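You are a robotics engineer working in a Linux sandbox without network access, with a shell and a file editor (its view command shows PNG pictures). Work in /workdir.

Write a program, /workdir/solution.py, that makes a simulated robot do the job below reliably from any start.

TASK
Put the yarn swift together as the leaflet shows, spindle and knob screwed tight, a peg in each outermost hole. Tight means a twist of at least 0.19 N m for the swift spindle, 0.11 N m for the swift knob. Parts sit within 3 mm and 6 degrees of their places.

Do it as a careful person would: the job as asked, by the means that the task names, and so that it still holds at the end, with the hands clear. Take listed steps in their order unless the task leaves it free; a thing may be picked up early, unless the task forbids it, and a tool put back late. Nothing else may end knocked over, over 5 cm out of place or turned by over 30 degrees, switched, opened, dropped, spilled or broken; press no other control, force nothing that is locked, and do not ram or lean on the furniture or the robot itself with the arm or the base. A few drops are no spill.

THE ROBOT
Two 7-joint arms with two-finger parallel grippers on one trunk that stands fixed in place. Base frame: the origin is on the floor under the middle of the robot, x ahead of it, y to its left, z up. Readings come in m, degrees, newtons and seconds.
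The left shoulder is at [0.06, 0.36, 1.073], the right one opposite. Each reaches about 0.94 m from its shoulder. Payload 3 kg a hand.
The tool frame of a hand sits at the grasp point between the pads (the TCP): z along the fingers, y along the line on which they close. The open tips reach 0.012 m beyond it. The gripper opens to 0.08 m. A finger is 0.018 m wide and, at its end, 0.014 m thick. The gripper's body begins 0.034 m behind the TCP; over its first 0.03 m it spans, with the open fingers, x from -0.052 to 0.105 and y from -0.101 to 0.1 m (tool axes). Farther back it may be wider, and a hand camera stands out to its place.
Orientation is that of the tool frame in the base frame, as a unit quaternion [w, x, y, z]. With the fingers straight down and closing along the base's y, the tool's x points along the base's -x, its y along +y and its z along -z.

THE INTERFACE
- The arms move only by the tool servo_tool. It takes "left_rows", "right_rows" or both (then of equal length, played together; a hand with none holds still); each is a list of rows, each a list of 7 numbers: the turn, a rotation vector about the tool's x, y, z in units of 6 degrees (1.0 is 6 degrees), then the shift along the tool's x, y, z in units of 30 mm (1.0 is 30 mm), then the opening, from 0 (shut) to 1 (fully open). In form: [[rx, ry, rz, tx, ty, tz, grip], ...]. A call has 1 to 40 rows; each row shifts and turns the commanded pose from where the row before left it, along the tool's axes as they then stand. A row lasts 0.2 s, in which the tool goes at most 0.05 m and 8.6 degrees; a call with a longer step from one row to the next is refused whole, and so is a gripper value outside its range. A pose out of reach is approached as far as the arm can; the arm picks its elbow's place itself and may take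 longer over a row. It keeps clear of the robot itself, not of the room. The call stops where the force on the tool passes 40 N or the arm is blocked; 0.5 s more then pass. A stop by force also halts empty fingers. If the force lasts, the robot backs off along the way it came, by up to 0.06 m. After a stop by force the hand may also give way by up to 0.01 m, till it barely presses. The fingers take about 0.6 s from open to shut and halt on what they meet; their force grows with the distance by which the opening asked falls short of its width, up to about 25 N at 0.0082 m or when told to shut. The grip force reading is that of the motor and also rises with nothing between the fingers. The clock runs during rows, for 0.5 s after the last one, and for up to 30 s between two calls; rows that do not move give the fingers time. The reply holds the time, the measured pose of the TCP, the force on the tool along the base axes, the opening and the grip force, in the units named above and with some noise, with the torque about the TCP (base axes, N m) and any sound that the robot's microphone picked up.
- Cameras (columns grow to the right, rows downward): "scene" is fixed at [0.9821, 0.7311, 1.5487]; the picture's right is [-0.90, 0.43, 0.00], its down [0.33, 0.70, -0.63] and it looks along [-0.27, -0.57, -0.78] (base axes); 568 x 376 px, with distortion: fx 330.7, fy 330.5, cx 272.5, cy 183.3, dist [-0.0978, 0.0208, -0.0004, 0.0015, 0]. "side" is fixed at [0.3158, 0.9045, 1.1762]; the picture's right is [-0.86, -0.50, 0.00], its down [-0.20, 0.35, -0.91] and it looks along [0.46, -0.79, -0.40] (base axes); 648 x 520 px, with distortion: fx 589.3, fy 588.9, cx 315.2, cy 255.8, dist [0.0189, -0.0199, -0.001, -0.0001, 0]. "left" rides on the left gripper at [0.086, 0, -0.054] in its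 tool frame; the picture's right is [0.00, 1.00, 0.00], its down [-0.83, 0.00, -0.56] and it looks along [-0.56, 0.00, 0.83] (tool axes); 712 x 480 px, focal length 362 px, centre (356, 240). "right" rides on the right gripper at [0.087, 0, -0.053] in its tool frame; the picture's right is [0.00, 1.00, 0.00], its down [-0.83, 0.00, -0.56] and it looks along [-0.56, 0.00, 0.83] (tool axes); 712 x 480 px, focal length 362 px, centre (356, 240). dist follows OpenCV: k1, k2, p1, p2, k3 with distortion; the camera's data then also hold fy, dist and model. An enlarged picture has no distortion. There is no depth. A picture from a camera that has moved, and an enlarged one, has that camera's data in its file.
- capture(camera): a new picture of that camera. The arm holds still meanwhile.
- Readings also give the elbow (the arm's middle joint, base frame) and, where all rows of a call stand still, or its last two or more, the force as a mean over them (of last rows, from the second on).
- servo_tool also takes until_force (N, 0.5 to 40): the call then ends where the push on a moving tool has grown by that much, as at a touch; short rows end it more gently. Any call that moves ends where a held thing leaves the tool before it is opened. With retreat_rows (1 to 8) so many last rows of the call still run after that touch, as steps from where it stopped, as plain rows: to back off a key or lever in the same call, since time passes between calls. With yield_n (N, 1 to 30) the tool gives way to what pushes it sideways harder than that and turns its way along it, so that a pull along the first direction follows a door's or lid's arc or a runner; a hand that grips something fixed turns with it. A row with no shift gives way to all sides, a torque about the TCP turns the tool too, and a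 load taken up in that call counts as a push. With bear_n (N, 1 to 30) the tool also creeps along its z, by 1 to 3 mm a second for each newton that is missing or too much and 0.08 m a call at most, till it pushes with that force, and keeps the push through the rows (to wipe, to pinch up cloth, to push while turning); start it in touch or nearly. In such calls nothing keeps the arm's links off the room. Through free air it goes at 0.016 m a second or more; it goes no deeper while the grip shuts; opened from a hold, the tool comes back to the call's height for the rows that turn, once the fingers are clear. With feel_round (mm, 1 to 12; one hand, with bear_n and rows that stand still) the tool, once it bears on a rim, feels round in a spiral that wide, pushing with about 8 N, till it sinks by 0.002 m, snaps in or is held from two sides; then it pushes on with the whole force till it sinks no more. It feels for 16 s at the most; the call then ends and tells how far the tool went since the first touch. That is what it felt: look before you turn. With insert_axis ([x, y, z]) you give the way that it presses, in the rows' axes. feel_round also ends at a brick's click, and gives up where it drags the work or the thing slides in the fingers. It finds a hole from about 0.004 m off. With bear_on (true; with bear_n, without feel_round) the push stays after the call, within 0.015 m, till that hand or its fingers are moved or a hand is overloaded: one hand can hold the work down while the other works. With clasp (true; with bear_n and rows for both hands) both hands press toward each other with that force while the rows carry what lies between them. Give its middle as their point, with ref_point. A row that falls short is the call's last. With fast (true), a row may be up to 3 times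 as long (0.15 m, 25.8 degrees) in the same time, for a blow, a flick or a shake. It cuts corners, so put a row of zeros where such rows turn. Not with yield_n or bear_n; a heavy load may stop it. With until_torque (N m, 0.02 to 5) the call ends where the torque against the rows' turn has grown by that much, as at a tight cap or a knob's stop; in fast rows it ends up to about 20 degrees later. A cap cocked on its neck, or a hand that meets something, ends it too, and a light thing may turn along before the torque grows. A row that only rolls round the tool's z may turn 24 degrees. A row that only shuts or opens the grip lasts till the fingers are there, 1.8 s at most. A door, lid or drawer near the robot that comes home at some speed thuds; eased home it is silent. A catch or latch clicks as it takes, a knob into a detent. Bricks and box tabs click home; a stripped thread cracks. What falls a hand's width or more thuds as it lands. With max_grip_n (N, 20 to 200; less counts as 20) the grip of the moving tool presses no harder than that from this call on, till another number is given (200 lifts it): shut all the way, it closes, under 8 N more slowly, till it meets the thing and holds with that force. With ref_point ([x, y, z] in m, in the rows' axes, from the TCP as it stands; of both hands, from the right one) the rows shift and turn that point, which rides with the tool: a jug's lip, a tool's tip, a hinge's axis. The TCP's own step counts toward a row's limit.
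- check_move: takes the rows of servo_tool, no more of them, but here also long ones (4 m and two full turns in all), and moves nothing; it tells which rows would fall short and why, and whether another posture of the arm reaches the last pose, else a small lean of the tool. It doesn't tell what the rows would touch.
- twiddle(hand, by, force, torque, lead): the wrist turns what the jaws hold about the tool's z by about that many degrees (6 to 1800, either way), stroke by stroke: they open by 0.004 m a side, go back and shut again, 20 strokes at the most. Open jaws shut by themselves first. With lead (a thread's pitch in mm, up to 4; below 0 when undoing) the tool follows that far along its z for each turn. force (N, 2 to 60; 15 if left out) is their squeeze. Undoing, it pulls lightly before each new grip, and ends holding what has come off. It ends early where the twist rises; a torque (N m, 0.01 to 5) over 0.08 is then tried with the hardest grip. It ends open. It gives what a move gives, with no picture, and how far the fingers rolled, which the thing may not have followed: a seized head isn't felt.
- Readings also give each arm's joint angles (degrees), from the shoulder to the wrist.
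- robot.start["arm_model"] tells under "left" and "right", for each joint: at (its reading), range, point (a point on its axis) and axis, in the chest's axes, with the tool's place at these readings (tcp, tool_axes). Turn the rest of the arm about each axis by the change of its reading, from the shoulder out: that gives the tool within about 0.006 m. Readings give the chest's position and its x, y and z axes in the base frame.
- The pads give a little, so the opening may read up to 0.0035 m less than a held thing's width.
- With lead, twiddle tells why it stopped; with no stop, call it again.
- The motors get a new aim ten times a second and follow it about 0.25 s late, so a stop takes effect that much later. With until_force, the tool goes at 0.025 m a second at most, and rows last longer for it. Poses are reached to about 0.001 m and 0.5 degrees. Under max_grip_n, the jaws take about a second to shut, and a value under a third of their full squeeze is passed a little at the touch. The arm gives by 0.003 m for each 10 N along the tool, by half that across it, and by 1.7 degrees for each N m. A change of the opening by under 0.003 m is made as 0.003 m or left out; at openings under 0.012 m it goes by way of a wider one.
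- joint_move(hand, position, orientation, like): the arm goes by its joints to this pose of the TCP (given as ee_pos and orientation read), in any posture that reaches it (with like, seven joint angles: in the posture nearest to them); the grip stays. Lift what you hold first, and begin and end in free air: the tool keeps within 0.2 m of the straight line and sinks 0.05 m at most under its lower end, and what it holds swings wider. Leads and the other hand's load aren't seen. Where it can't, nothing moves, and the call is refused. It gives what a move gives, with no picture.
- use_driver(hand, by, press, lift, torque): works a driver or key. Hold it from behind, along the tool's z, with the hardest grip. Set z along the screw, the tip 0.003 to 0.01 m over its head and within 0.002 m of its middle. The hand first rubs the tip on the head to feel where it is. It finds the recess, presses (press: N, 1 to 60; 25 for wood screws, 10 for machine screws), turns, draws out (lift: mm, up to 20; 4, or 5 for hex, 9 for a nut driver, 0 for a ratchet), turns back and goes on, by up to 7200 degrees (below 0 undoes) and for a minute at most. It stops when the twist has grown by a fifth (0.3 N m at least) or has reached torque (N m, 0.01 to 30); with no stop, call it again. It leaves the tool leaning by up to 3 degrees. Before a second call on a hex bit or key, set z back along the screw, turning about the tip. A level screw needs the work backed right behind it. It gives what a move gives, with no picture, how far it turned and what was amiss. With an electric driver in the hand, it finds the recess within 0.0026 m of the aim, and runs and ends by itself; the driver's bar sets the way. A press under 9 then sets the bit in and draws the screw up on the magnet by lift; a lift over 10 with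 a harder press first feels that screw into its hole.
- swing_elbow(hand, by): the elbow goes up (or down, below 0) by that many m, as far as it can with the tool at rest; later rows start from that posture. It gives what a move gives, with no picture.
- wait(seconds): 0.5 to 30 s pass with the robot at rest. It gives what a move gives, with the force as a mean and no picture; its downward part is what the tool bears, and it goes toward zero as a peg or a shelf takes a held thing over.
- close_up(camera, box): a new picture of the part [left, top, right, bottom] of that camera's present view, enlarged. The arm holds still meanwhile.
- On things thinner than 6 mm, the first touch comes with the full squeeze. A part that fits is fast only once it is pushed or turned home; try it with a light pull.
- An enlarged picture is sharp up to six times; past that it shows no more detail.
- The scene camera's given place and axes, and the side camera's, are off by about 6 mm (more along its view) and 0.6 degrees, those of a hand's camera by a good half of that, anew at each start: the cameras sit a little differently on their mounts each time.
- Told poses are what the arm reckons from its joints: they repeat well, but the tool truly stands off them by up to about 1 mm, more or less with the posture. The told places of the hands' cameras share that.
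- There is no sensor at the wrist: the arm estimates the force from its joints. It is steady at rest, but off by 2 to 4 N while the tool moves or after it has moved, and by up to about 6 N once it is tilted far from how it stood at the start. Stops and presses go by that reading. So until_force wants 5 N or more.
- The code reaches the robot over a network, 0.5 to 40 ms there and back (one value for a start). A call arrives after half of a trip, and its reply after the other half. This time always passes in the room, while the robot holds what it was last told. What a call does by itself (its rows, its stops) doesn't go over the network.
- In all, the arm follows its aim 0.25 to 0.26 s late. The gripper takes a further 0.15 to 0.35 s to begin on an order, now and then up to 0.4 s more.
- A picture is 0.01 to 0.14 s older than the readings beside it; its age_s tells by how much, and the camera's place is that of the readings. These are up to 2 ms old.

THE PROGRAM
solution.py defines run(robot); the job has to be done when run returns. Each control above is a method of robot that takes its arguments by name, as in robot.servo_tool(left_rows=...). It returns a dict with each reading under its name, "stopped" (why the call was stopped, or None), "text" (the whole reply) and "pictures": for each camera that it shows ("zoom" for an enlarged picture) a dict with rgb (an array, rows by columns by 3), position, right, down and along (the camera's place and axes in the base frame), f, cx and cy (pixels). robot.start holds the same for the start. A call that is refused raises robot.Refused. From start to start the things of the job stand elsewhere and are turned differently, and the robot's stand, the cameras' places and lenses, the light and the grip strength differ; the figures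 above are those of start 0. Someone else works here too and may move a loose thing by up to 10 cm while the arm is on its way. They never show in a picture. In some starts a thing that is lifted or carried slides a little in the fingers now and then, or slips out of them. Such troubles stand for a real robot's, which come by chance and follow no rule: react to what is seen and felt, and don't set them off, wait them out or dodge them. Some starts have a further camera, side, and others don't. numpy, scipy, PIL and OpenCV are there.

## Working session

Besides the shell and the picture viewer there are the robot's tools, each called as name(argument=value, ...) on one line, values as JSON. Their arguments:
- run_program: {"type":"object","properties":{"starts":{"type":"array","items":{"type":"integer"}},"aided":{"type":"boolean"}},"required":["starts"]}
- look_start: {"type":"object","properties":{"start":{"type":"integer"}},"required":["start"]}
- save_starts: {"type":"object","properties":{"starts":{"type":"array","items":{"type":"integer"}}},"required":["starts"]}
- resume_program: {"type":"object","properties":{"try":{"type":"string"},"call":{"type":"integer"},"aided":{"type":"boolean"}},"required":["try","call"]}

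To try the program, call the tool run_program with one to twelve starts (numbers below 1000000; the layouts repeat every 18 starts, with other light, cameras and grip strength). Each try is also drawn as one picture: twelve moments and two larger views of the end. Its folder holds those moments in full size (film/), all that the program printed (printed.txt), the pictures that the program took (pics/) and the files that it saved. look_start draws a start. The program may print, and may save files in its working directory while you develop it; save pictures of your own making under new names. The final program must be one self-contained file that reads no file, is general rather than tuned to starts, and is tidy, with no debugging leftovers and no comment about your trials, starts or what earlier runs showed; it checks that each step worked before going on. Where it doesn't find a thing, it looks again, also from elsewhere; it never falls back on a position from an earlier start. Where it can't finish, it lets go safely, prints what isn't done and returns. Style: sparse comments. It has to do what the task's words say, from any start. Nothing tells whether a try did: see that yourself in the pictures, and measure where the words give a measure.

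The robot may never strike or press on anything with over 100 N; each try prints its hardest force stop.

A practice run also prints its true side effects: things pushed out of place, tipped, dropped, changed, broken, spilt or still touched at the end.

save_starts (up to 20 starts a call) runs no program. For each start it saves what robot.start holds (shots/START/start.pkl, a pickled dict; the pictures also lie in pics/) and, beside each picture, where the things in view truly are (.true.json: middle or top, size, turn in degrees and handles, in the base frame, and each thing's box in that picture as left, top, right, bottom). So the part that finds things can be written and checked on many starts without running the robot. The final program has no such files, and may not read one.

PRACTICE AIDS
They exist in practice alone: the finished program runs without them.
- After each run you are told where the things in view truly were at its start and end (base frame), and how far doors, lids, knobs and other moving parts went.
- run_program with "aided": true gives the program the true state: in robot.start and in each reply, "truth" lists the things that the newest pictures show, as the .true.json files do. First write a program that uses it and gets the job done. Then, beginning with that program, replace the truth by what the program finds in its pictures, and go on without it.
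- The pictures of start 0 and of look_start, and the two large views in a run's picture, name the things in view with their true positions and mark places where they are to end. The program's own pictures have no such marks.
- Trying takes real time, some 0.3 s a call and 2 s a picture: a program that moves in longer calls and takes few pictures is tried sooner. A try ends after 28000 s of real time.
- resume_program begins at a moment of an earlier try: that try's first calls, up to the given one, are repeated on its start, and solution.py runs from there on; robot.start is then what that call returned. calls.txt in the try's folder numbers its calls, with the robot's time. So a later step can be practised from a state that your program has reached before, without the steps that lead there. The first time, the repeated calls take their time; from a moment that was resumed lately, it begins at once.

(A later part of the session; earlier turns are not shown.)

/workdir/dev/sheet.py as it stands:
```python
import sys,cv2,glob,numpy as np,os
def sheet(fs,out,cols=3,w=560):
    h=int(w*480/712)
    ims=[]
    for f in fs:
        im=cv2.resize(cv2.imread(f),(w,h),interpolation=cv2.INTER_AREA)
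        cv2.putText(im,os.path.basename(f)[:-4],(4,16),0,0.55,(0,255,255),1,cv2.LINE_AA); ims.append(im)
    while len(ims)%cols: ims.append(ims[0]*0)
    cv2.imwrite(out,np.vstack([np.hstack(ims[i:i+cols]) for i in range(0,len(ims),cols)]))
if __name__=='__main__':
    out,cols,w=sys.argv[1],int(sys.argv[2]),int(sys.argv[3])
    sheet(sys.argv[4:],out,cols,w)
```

View /workdir/view/s.png

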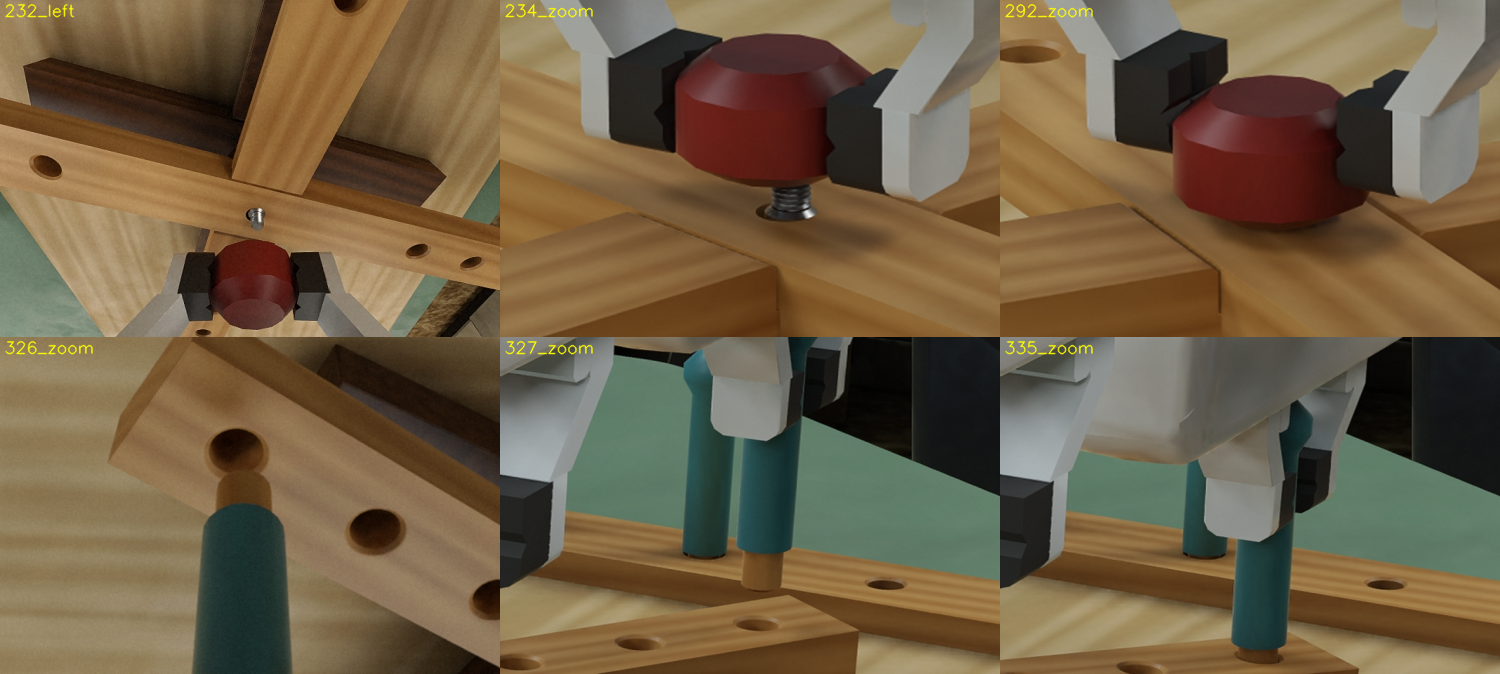

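```bash
cd /workdir; ls; ls runs shots view dev; cat dev/lib0.py; cat dev/kin.py
```

```text
dev
pics
runs
shots
solution.py
start0
view
dev:
kin.py
lib0.py
sheet.py
short.sh

runs:
002_start0
003_start0
004_start0
005_start0
006_start0
007_start0
008_start0
009_start0
010_start0
011_start0
012_start0
013_start0
014_start0
015_start0
016_start0
017_start0
018_start0
019_start0

shots:
0
1
10
11
12
13
14
15
16
17
2
3
4
5
6
7
8
9

view:
leaflet.png
s.png
scenes0.png
scenes1.png
import numpy as np, cv2, pickle
from scipy.spatial.transform import Rotation as Rot
np.set_printoptions(precision=4, suppress=True, linewidth=160)
DOWN = np.diag([-1., 1, -1])
def rot(axis, deg):
    a = np.array(axis, float); return Rot.from_rotvec(a/np.linalg.norm(a)*np.radians(deg)).as_matrix()
X, Y, Z = np.eye(3)
def box_of(p, P, half):
    d = np.array(P)-p['position']; z=d@p['along']
    u=p['cx']+p['f']*(d@p['right'])/z; v=p['cy']+p['f']*(d@p['down'])/z
    h=half*p['f']/z; H,W=p['rgb'].shape[:2]
    return [int(max(0,u-h*W/H)),int(max(0,v-h)),int(min(W,u+h*W/H)),int(min(H,v+h))]
def extra(r):
    keys=('t:','left_','right_','chest')
    return ' | '.join(l for l in r['text'].split('\n') if not l.startswith(keys) and 'joints allow' not in l and 'stops so far' not in l)
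def side(robot,P,half,names=(),cam='side'):
    r=robot.close_up(camera=cam, box=box_of(SIDE[cam],P,half))
    for t in r.get('truth',[]):
        if any(n in t['name'] for n in names): print('   TRUE',t['name'],t['centre'],t['yaw'],t['tilt'])
    return r
SIDE={'side':{'position': np.array([0.3158, 0.9045, 1.1762]), 'right': np.array([-0.8646, -0.5024,  0.    ]), 'down': np.array([-0.2028,  0.349 , -0.9149]), 'along': np.array([ 0.4596, -0.7911, -0.4037]), 'f': 589.3, 'cx': 315.2, 'cy': 255.8,'rgb':np.zeros((520,648))},
 'scene':{'position': np.array([0.9821, 0.7311, 1.5487]), 'right': np.array([-0.9043,  0.4268,  0.    ]), 'down': np.array([ 0.331 ,  0.7012, -0.6315]), 'along': np.array([-0.2696, -0.5711, -0.7754]), 'f': 330.7, 'cx': 272.5, 'cy': 183.3,'rgb':np.zeros((376,568))}}
class Arm:
    def __init__(s, robot, side):
        s.robot, s.side = robot, side
        s.take(robot.start); s.grip = 1.0 if s.width>0.075 else 0.0
        s.cp, s.cR = s.p, s.R
    def take(s, r):
        s.r = r
        s.p = np.array(r[s.side+'_ee_pos']); q = r[s.side+'_orientation']
        s.R = Rot.from_quat([q[1],q[2],q[3],q[0]]).as_matrix()
        s.F = np.array(r[s.side+'_wrist_force']); s.M=np.array(r[s.side+'_moment']); s.width = r[s.side+'_grip_width']; s.q=r[s.side+'_joint angles']
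        return r
    def sync(s): s.cp, s.cR = s.p, s.R
    def rows(s, p, R, step=0.03, turn=7.0, grip=None):
        p = np.array(p, float)
        if grip is not None: s.grip = grip
        rv = Rot.from_matrix(s.cR.T@R).as_rotvec()
        n = int(max(1, np.ceil(np.linalg.norm(p-s.cp)/step), np.ceil(np.degrees(np.linalg.norm(rv))/turn)))
        out = []
        for i in range(n):
            Ri = s.cR@Rot.from_rotvec(rv*i/n).as_matrix()
            out.append([*np.degrees(rv/n)/6, *(Ri.T@(p-s.cp)/n/0.03), s.grip])
        return [[float(v) for v in r] for r in out]
    def servo(s, rows, **kw):
        return s.take(s.robot.servo_tool(**{s.side+'_rows': rows}, **kw))
    def say(s,tag):
        print(s.side[0].upper(), tag, (s.p*1000).round(1), 'F', s.F, 'M', s.M, 'w', s.width, s.r[s.side+'_finger_force'], 't', s.r['t'], extra(s.r))
    def go(s, p, R=None, step=0.03, grip=None, rest=0, **kw):
        R = s.cR if R is None else R; p=np.array(p,float)
        rows = s.rows(p, R, step, grip=grip) + [[0,0,0,0,0,0,s.grip]]*rest
        while rows:
            r = s.servo(rows[:40], **kw); rows = rows[40:]
            if r['stopped']: break
        ang=np.degrees(Rot.from_matrix(s.R@R.T).magnitude())
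        if r['stopped'] or np.linalg.norm(s.p-p)>0.003 or ang>1.5: s.sync()
        else: s.cp,s.cR=p,R
        s.say(f'go err {((s.p-p)*1000).round(1)} {ang:.1f}d')
        return r
    def jaws(s, g, **kw):
        s.grip = g
        r = s.servo([[0,0,0,0,0,0,g]], **kw); s.say(f'jaws {g}')
        return r
    def still(s,n=3,**kw):
        r = s.servo([[0,0,0,0,0,0,s.grip]]*n, **kw); s.say(f'still {kw}')
        if kw: s.sync()
        return r
    def shot(s):
        s.pic = s.robot.capture(camera=s.side)['pictures'][s.side]; return s.pic
    def zoom(s, P, half):
        return s.robot.close_up(camera=s.side, box=box_of(s.pic, P, half))['pictures']['zoom']
def frame(x,z):
    z=np.array(z,float); z/=np.linalg.norm(z); x=np.array(x,float); x=x-z*(x@z); x/=np.linalg.norm(x)
    return np.column_stack([x,np.cross(z,x),z])
def truth(r,names):
    return ' '.join(f"{t['name'].split()[-1]} {t['centre']} {t['yaw']} t{t['tilt']}" for t in r.get('truth',[]) if any(n in t['name'] for n in names))
def yaw(R): return np.degrees(np.arctan2(-R[1,0],-R[0,0]))
def orbit(A,c,deg,n,**kw):
    rows=[]; p,R=A.cp.copy(),A.cR.copy()
    for i in range(n):
        Q=rot(Z,deg/n); p2=c+Q@(p-c)
        rows.append([float(v) for v in [*(R.T@Z*deg/n/6),*(R.T@(p2-p)/0.03),A.grip]]); p,R=p2,Q@R
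    r=A.servo(rows,**kw)
    if r['stopped']: A.sync()
    else: A.cp,A.cR=p,R
    return r
import numpy as np, pickle
from scipy.spatial.transform import Rotation as Rot
from scipy.optimize import least_squares
s=pickle.load(open('/workdir/shots/0/start.pkl','rb'))
class Kin:
    def __init__(s_,side):
        m=s['arm_model'][side]
        s_.at=np.radians(m['at']); s_.rng=np.radians(m['range']); s_.pt=np.array(m['point'])+s['chest position']; s_.ax=np.array(m['axis'])
        s_.ax/=np.linalg.norm(s_.ax,axis=1)[:,None]
        s_.tcp=np.array(m['tcp'])+s['chest position']; s_.R=np.array(m['tool_axes']).T
    def fk(s_,q):
        R=np.eye(3); t=np.zeros(3)
        for i in range(7):
            Ri=Rot.from_rotvec(s_.ax[i]*(q[i]-s_.at[i])).as_matrix()
            t=t+R@(s_.pt[i]-Ri@s_.pt[i]); R=R@Ri
        return R@s_.tcp+t, R@s_.R
    def ik(s_,p,R,q0=None):
        q0=s_.at if q0 is None else q0
        def f(q):
            pp,RR=s_.fk(q)
            return np.r_[pp-p,0.2*Rot.from_matrix(RR@R.T).as_rotvec(),1e-4*(q-q0)]
        r=least_squares(f,q0,bounds=(s_.rng[:,0],s_.rng[:,1]))
        return r.x,np.linalg.norm(r.fun[:6])
DOWN=np.diag([-1.,1,-1])
if __name__=='__main__':
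    for side in('left','right'):
        k=Kin(side)
        for P in ([0.755,0.168,0.75],[0.755,0.168,0.87],[0.755,-0.077,0.74],[0.755,-0.03,0.74],[0.595,0.168,0.87],[0.755,0.008,0.87],[0.915,0.168,0.87],[0.875,-0.162,0.8],[0.58,-0.17,0.74],[0.855,0.48,0.74],[0.813,0.012,0.74]):
            out=[]
            d=np.array(P)-k.pt[0]; d[2]=0; d/=np.linalg.norm(d)
            for tilt in(0,10,20,30,45):
                R=Rot.from_rotvec(np.cross(d,[0,0,1])*np.radians(tilt)).as_matrix()@DOWN
                q,e=k.ik(np.array(P),R)
                out.append(f"{tilt}:{'ok' if e<1e-3 else 'NO'}({np.degrees(q[3]):.0f})")
            print(side,P,out)
```

View /workdir/start0/pics/000_scene.png

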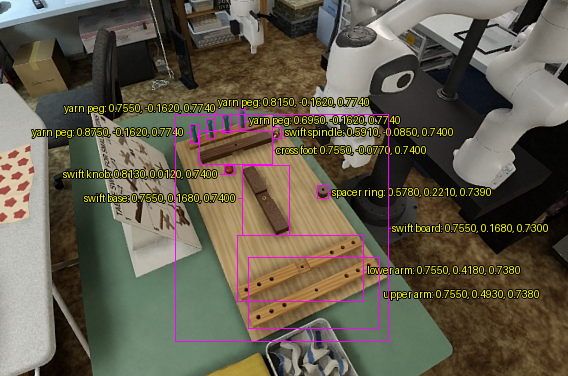

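```bash
cd /workdir; ls shots/0/pics; python3 dev/sheet.py view/s.png 2 712 shots/0/pics/000_left.png shots/0/pics/000_right.png shots/6/pics/000_left.png shots/12/pics/000_right.png; cat shots/0/pics/000_left.true.json | head -60; cat shots/0/pics/000_left.json
```

```text
000_left.json
000_left.png
000_left.true.json
000_right.json
000_right.png
000_right.true.json
000_scene.json
000_scene.png
000_scene.true.json
000_side.json
000_side.png
000_side.true.json
{"time_s": 0.0, "things": [{"name": "cross foot", "centre": [0.755, -0.077, 0.74], "size": [0.26, 0.04, 0.022], "yaw": 0.0, "tilt": 0, "foot_top_z": [0.729, 0.751], "box": [0, 182, 89, 342]}, {"name": "spacer ring", "centre": [0.578, 0.221, 0.739], "size": [0.036, 0.036, 0.02], "yaw": 174.0, "tilt": 0, "foot_top_z": [0.729, 0.749], "box": [248, 38, 300, 93]}, {"name": "lower arm", "centre": [0.755, 0.418, 0.738], "size": [0.36, 0.032, 0.018], "yaw": 0.0, "tilt": 0, "foot_top_z": [0.729, 0.747], "box": [444, 58, 554, 364]}, {"name": "upper arm", "centre": [0.755, 0.493, 0.738], "size": [0.36, 0.032, 0.018], "yaw": 0.0, "tilt": 0, "foot_top_z": [0.729, 0.747], "box": [499, 58, 653, 364]}, {"name": "yarn peg", "centre": [0.695, -0.162, 0.774], "size": [0.02, 0.02, 0.09], "yaw": -90.0, "tilt": 0, "foot_top_z": [0.729, 0.819]}, {"name": "yarn peg", "centre": [0.755, -0.162, 0.774], "size": [0.02, 0.02, 0.09], "yaw": -90.0, "tilt": 0, "foot_top_z": [0.729, 0.819]}, {"name": "yarn peg", "centre": [0.815, -0.162, 0.774], "size": [0.02, 0.02, 0.09], "yaw": -90.0, "tilt": 0, "foot_top_z": [0.729, 0.819]}, {"name": "yarn peg", "centre": [0.875, -0.162, 0.774], "size": [0.02, 0.02, 0.09], "yaw": -90.0, "tilt": 0, "foot_top_z": [0.729, 0.819]}, {"name": "swift spindle", "centre": [0.591, -0.085, 0.74], "size": [0.026, 0.026, 0.077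], "yaw": -132.0, "tilt": 102, "foot_top_z": [0.719, 0.761]}, {"name": "swift knob", "centre": [0.813, 0.012, 0.74], "size": [0.03, 0.03, 0.022], "yaw": -22.0, "tilt": 0, "foot_top_z": [0.729, 0.751], "box": [101, 279, 135, 306]}, {"name": "swift base", "centre": [0.755, 0.168, 0.74], "size": [0.26, 0.04, 0.022], "yaw": -90.0, "tilt": 0, "foot_top_z": [0.729, 0.751], "box": [110, 229, 370, 272]}, {"name": "swift board", "centre": [0.755, 0.168, 0.73], "size": [0.74, 0.39, 0.021], "yaw": -90.0, "tilt": 0, "foot_top_z": [0.72, 0.741], "box": [0, 36, 682, 361]}]}{"position": [0.5314, 0.2847, 1.0534], "right": [0.0011, 1.0, -0.001], "down": [0.8276, -0.0004, 0.5613], "along": [0.5613, -0.0015, -0.8276], "f": 362.3, "cx": 356.0, "cy": 240.0, "age_s": 0.045}
```

View /workdir/view/s.png

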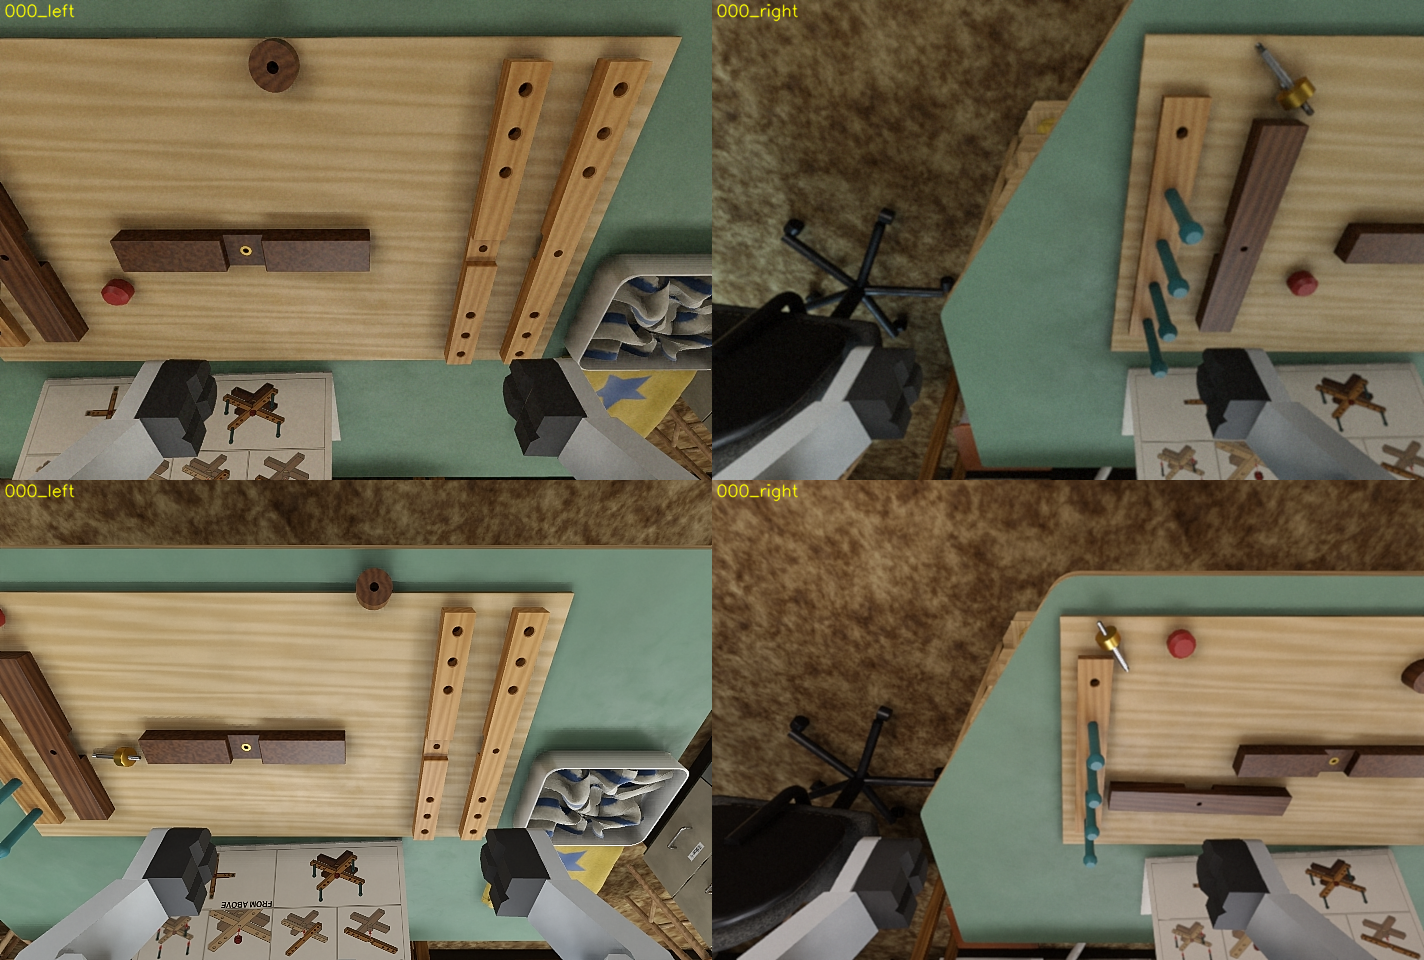

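```bash
cd /workdir; cat > dev/layouts.py <<'E'
import json,glob,pickle,numpy as np
for s in range(18):
    T={}
    for f in glob.glob(f'shots/{s}/pics/*.true.json'):
        for t in json.load(open(f))['things']:
            T[(t['name'],tuple(t['centre']))]=t
    st=pickle.load(open(f'shots/{s}/start.pkl','rb'))
    o=[]
    for n,k in (('cross foot','foot'),('swift spindle','sp'),('spacer ring','ring'),('lower arm','lo'),('upper arm','up'),('swift knob','knob')):
        for (nn,c),t in T.items():
            if nn==n: o.append(f"{k}({c[0]*1000:.0f},{c[1]*1000:.0f},{c[2]*1000:.0f}|{t['yaw']:.0f},{t['tilt']})")
    print(s,' '.join(o), 'L',np.round(st['left_ee_pos'],2),'R',np.round(st['right_ee_pos'],2), list(st['pictures']), 'chest',st['chest position'])
E
python3 dev/layouts.py; python3 -c "
import pickle
s=pickle.load(open('shots/3/start.pkl','rb'))
print(s.keys()); print(s['arm_model']['left']); print(s['text'][:1500])"
```

```text
0 foot(755,-77,740|0,0) sp(591,-85,740|-132,102) ring(578,221,739|174,0) lo(755,418,738|0,0) up(755,493,738|0,0) knob(813,12,740|-22,0) L [0.62 0.28 1.  ] R [ 0.62 -0.27  1.01] ['scene', 'right', 'left', 'side'] chest [-0.0, -0.0001, 1.0728]
1 foot(755,-77,740|0,0) sp(573,-109,739|168,108) ring(604,185,739|-61,0) lo(755,418,738|0,0) up(773,485,738|-180,0) knob(765,-7,740|109,0) L [0.48 0.18 1.03] R [ 0.37 -0.64  1.04] ['scene', 'right', 'left', 'side'] chest [0.0002, 0.0, 1.073]
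2 foot(755,-77,740|0,0) sp(711,-19,740|-177,102) ring(652,151,739|-95,0) lo(755,418,738|0,0) up(755,493,738|0,0) knob(591,-70,740|-34,0) L [0.57 0.27 1.07] R [ 0.61 -0.21  0.99] ['scene', 'right', 'left', 'side'] chest [-0.0, 0.0, 1.073]
3 foot(755,-77,740|0,0) sp(716,-9,740|-145,102) ring(633,176,739|-6,0) lo(755,418,738|0,0) up(755,493,738|0,0) knob(603,10,740|-84,0) L [0.54 0.24 1.  ] R [ 0.53 -0.23  1.02] ['scene', 'right', 'left', 'side'] chest [0.0, -0.0, 1.0729]
4 foot(755,-77,740|0,0) sp(594,5,740|-151,102) ring(635,249,739|-123,0) lo(755,418,738|0,0) up(710,506,738|7,0) knob(680,-2,740|139,0) L [0.56 0.21 1.  ] R [ 0.58 -0.27  1.  ] ['scene', 'right', 'left', 'side'] chest [-0.0, -0.0002, 1.073]
5 foot(755,-77,740|0,0) sp(586,-84,740|16,102) ring(641,153,739|-96,0) lo(755,418,738|0,0) up(755,493,738|0,0) knob(579,-176,740|66,0) L [0.58 0.23 1.  ] R [ 0.57 -0.29  1.06] ['scene', 'right', 'left', 'side'] chest [-0.0001, -0.0002, 1.0731]
6 foot(755,-77,740|0,0) sp(771,-8,740|-120,102) ring(555,329,738|63,30) lo(755,418,738|0,0) up(755,493,738|0,0) knob(581,-75,740|-103,0) L [0.55 0.31 1.06] R [ 0.63 -0.24  1.08] ['scene', 'right', 'left', 'side'] chest [0.0, 0.0, 1.0729]
7 foot(713,-68,740|172,0) sp(595,-137,740|-121,102) ring(555,253,738|-99,30) lo(755,418,738|0,0) up(755,493,738|0,0) knob(692,16,740|59,0) L [0.48 0.23 1.07] R [ 0.56 -0.26  1.06] ['scene', 'right', 'left', 'side'] chest [-0.0001, -0.0001, 1.0729]
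8 foot(669,-66,740|-5,0) sp(695,8,740|-157,102) ring(652,166,739|125,0) lo(755,418,738|0,0) up(809,504,738|175,0) knob(635,-2,740|-90,0) L [0.52 0.28 0.98] R [ 0.64 -0.2   1.02] ['scene', 'right', 'left', 'side'] chest [-0.0001, -0.0001, 1.073]
9 foot(755,-77,740|0,0) sp(583,-146,740|-177,102) ring(563,318,739|97,0) lo(714,430,738|-177,0) up(755,493,738|0,0) knob(595,-87,740|-2,0) L [0.64 0.25 1.  ] R [ 0.6  -0.18  0.98] ['scene', 'right', 'left', 'side'] chest [-0.0, 0.0001, 1.073]
10 foot(708,-70,740|-3,0) sp(565,-173,737|-176,113) ring(675,141,739|-137,0) lo(786,406,738|178,0) up(755,493,738|0,0) knob(586,21,740|-73,0) L [0.48 0.24 1.06] R [ 0.58 -0.28  1.06] ['scene', 'right', 'left', 'side'] chest [-0.0001, 0.0, 1.073]
11 foot(755,-77,740|0,0) sp(602,-139,740|-134,102) ring(585,162,739|104,0) lo(755,418,738|0,0) up(755,493,738|0,0) knob(667,2,740|136,0) L [0.48 0.21 1.04] R [ 0.57 -0.19  1.  ] ['scene', 'right', 'left', 'side'] chest [-0.0001, -0.0001, 1.073]
12 foot(828,-3,740|88,0) sp(591,-143,740|31,102) ring(626,220,739|-93,0) lo(755,418,738|0,0) up(755,493,738|0,0) knob(587,-69,740|-89,0) L [0.61 0.27 1.02] R [ 0.52 -0.19  1.06] ['scene', 'right', 'left', 'side'] chest [0.0001, 0.0, 1.0731]
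13 foot(755,-77,740|0,0) sp(572,-35,739|165,108) ring(625,221,739|105,0) lo(709,399,738|-179,0) up(755,493,738|0,0) knob(683,6,740|171,0) L [0.51 0.19 1.06] R [ 0.54 -0.23  1.05] ['scene', 'right', 'left', 'side'] chest [-0.0002, -0.0, 1.0731]
14 foot(755,-77,740|0,0) sp(713,-22,740|-131,102) ring(570,279,739|-18,0) lo(725,414,738|9,0) up(755,493,738|0,0) knob(613,-7,740|14,0) L [0.55 0.31 1.05] R [ 0.53 -0.15  1.02] ['scene', 'right', 'left', 'side'] chest [-0.0, 0.0, 1.0729]
15 foot(755,-27,740|0,0) sp(637,-70,740|-175,102) ring(630,357,739|149,0) lo(755,468,738|0,0) up(746,535,738|0,0) knob(574,69,740|-164,0) L [0.46 0.26 1.03] R [ 0.65 -0.26  1.06] ['scene', 'right', 'left', 'side'] chest [-0.0001, -0.0, 1.0729]
16 foot(704,-86,740|-8,0) sp(635,-162,767|-90,0) ring(685,124,739|82,0) lo(755,418,738|0,0) up(855,481,738|5,0) knob(635,-2,740|-90,0) L [0.6 0.3 1. ] R [ 0.46 -0.73  0.97] ['scene', 'right', 'left', 'side'] chest [0.0001, 0.0, 1.0729]
17 foot(742,-83,740|-10,0) sp(578,-106,740|-108,102) ring(642,220,739|-62,0) lo(755,418,738|0,0) up(755,493,738|0,0) knob(591,5,740|-107,0) L [0.52 0.23 0.99] R [ 0.53 -0.27  0.99] ['scene', 'right', 'left', 'side'] chest [-0.0002, -0.0, 1.073]
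dict_keys(['stopped', 'text', 't', 'left_ee_pos', 'left_orientation', 'left_wrist_force', 'left_moment', 'left_grip_width', 'left_finger_force', 'left_joint angles', 'left_elbow', 'right_ee_pos', 'right_orientation', 'right_wrist_force', 'right_moment', 'right_grip_width', 'right_finger_force', 'right_joint angles', 'right_elbow', 'chest position', 'chest axes', 'pictures', 'arm_model'])
{'at': [6.85, -3.81, 7.03, 134.38, 0.62, 49.42, 13.45], 'range': [[-164.0, 164.0], [-99.0, 99.0], [-164.0, 164.0], [6.0, 174.0], [-164.0, 164.0], [-33.0, 179.0], [-209.0, 119.0]], 'point': [[0.06, 0.36, 0.0], [0.06, 0.36, 0.0], [0.0391, 0.3625, 0.3153], [0.119, 0.3427, 0.3207], [0.4546, 0.2615, 0.1335], [0.4546, 0.2615, 0.1335], [0.5402, 0.241, 0.0265]], 'axis': [[0.0, 0.0, -1.0], [0.1192, 0.9929, 0.0], [0.066, -0.0079, -0.9978], [0.2396, 0.9708, 0.0081], [-0.7385, 0.1768, 0.6507], [0.2327, 0.9725, -0.0001], [0.0003, 0.0, 1.0]], 'slides': [False, False, False, False, False, False, False], 'tcp': [0.5401, 0.241, -0.0735], 'tool_axes': [[-1.0, 0.0001, 0.0003], [0.0001, 1.0, 0.0], [-0.0003, 0.0, -1.0]]}
t: 0.0
left_ee_pos: [0.5402, 0.2407, 0.9995]
left_orientation: [0.0, 0.0, 1.0, 0.0]
left_wrist_force: [0.0, 0.0, 0.0]
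left_moment: [0.0, 0.0, 0.0]
left_grip_width: 0.0799
left_finger_force: 0.0
left_joint angles: [6.8, -3.8, 7.0, 134.4, 0.6, 49.4, 13.4]
left_elbow: [0.1192, 0.3431, 1.3938]
right_ee_pos: [0.5332, -0.2259, 1.018]
right_orientation: [0.0, 0.0, 1.0, 0.0]
right_wrist_force: [0.0, 0.0, 0.0]
right_moment: [0.0, 0.0, 0.0]
right_grip_width: 0.0799
right_finger_force: 0.1
right_joint angles: [10.4, -5.9, 5.4, 133.7, 0.7, 52.1, 15.3]
right_elbow: [0.107, -0.3439, 1.3961]
chest position: [0.0, -0.0, 1.0729]
chest axes: [[1.0, -0.0004, 0.0], [0.0004, 1.0, 0.0], [0.0, 0.0, 1.0]]
```

View /workdir/view/leaflet.png

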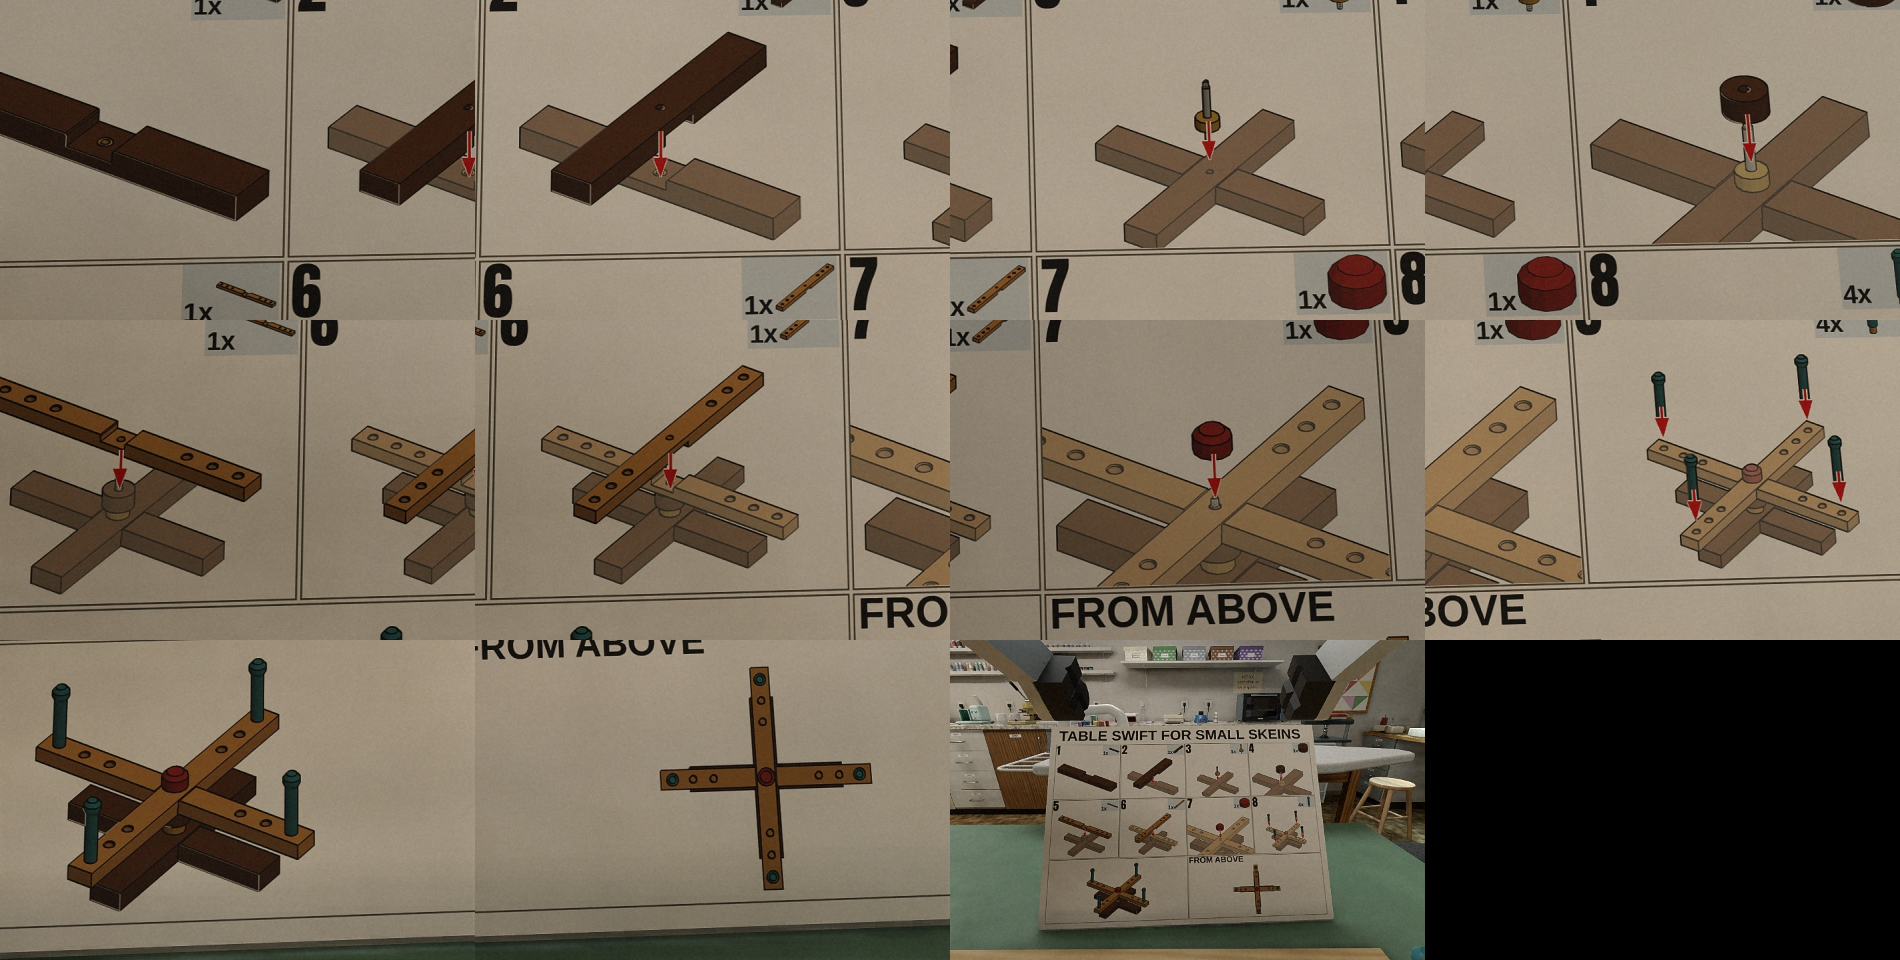

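```bash
cd /workdir; for d in runs/*; do echo -n "$d: "; ls $d/pics 2>/dev/null | grep png | tr '\n' ' ' | cut -c1-420; echo; done; cat dev/sheet.py; cat dev/short.sh; head -5 runs/014_start0/calls.txt; tail -3 runs/014_start0/calls.txt; ls runs/014_start0
```

```text
runs/002_start0: 000_left.png 000_right.png 000_scene.png 000_side.png 001_zoom.png 003_left.png 004_zoom.png 005_zoom.png 006_zoom.png 007_zoom.png 008_zoom.png 

runs/003_start0: 000_left.png 000_right.png 000_scene.png 000_side.png 003_left.png 004_zoom.png 005_zoom.png 006_zoom.png 007_zoom.png 008_zoom.png 009_zoom.png 010_zoom.png 011_zoom.png 012_zoom.png 013_zoom.png 

runs/004_start0: 000_left.png 000_right.png 000_scene.png 000_side.png 005_left.png 006_zoom.png 008_left.png 009_zoom.png 010_zoom.png 013_left.png 014_zoom.png 016_left.png 017_zoom.png 022_right.png 023_zoom.png 024_zoom.png 025_zoom.png 027_right.png 028_zoom.png 029_zoom.png 030_zoom.png 031_zoom.png 

runs/005_start0: 000_left.png 000_right.png 000_scene.png 000_side.png 022_zoom.png 025_zoom.png 031_side.png 038_side.png 041_side.png 

runs/006_start0: 000_left.png 000_right.png 000_scene.png 000_side.png 008_left.png 012_left.png 013_zoom.png 015_zoom.png 018_zoom.png 021_zoom.png 022_left.png 

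runs/007_start0: 000_left.png 000_right.png 000_scene.png 000_side.png 009_left.png 012_left.png 013_zoom.png 016_zoom.png 019_zoom.png 021_left.png 022_zoom.png 

runs/008_start0: 023_zoom.png 030_zoom.png 037_zoom.png 043_zoom.png 045_zoom.png 049_right.png 050_zoom.png 051_zoom.png 056_zoom.png 057_zoom.png 

runs/009_start0: 050_right.png 058_right.png 059_zoom.png 064_left.png 065_zoom.png 068_zoom.png 070_left.png 073_left.png 074_zoom.png 079_left.png 080_zoom.png 082_zoom.png 

runs/010_start0: 083_zoom.png 087_zoom.png 090_zoom.png 093_zoom.png 096_zoom.png 

runs/011_start0: 098_zoom.png 126_zoom.png 

runs/012_start0: 128_zoom.png 136_zoom.png 138_zoom.png 163_zoom.png 

runs/013_start0: 165_zoom.png 

runs/014_start0: 166_zoom.png 179_left.png 180_zoom.png 182_zoom.png 192_left.png 194_zoom.png 197_zoom.png 205_left.png 207_zoom.png 210_zoom.png 211_left.png 212_zoom.png 

runs/015_start0: 194_left.png 196_zoom.png 199_zoom.png 207_left.png 209_zoom.png 211_zoom.png 214_zoom.png 215_left.png 216_zoom.png 

runs/016_start0: 219_zoom.png 231_zoom.png 239_left.png 241_zoom.png 282_zoom.png 

runs/017_start0: 223_zoom.png 232_left.png 234_zoom.png 241_zoom.png 

runs/018_start0: 242_zoom.png 245_zoom.png 286_zoom.png 

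runs/019_start0: 223_zoom.png 232_left.png 234_zoom.png 292_zoom.png 317_zoom.png 325_right.png 326_zoom.png 327_zoom.png 335_zoom.png 

import sys,cv2,glob,numpy as np,os
def sheet(fs,out,cols=3,w=560):
    h=int(w*480/712)
    ims=[]
    for f in fs:
        im=cv2.resize(cv2.imread(f),(w,h),interpolation=cv2.INTER_AREA)
        cv2.putText(im,os.path.basename(f)[:-4],(4,16),0,0.55,(0,255,255),1,cv2.LINE_AA); ims.append(im)
    while len(ims)%cols: ims.append(ims[0]*0)
    cv2.imwrite(out,np.vstack([np.hstack(ims[i:i+cols]) for i in range(0,len(ims),cols)]))
if __name__=='__main__':
    out,cols,w=sys.argv[1],int(sys.argv[2]),int(sys.argv[3])
    sheet(sys.argv[4:],out,cols,w)
#!/bin/bash
ls -d /workdir/runs/* | tail -1
1 1.8 s servo_tool
2 5.2 s servo_tool
3 6.6 s servo_tool
4 9.3 s servo_tool
5 11.0 s servo_tool
175 338.1 s close_up
176 338.1 s capture
177 338.2 s close_up
calls.txt
film
film.png
pics
printed.txt
solution.py
```

```bash
cd /workdir; python3 dev/sheet.py view/s.png 3 600 runs/009_start0/pics/{058_right,064_left,073_left,074_zoom}.png runs/015_start0/pics/{194_left,207_left,215_left}.png runs/019_start0/pics/{232_left,325_right,326_zoom}.png runs/004_start0/pics/{023_zoom,029_zoom}.png; ls -la --time-style=full-iso runs/014_start0 runs/013_start0 | head -20
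```

```text
runs/013_start0:
total 1536
drwxr-xr-x  4 agent agent    4096 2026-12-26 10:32:48.333444762 +0000 .
drwxr-xr-x 20 agent agent    4096 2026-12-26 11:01:11.001506993 +0000 ..
-rw-r--r--  1 agent agent    4291 1970-01-01 00:00:00.000000000 +0000 calls.txt
drwxr-xr-x  2 agent agent    4096 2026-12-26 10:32:48.289444760 +0000 film
-rw-r--r--  1 agent agent 1534227 1970-01-01 00:00:00.000000000 +0000 film.png
drwxr-xr-x  2 agent agent    4096 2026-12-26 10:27:11.168024719 +0000 pics
-rw-r--r--  1 agent agent    2910 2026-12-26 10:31:43.937511861 +0000 printed.txt
-rw-r--r--  1 agent agent    5825 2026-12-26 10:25:50.317429483 +0000 solution.py

runs/014_start0:
total 1412
drwxr-xr-x  4 agent agent    4096 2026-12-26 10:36:04.033451914 +0000 .
drwxr-xr-x 20 agent agent    4096 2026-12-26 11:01:11.001506993 +0000 ..
-rw-r--r--  1 agent agent    3736 1970-01-01 00:00:00.000000000 +0000 calls.txt
drwxr-xr-x  2 agent agent    4096 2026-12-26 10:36:04.013451914 +0000 film
-rw-r--r--  1 agent agent 1410678 1970-01-01 00:00:00.000000000 +0000 film.png
drwxr-xr-x  2 agent agent    4096 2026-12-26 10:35:44.609706256 +0000 pics
-rw-r--r--  1 agent agent    1697 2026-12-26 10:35:43.165451152 +0000 printed.txt
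```

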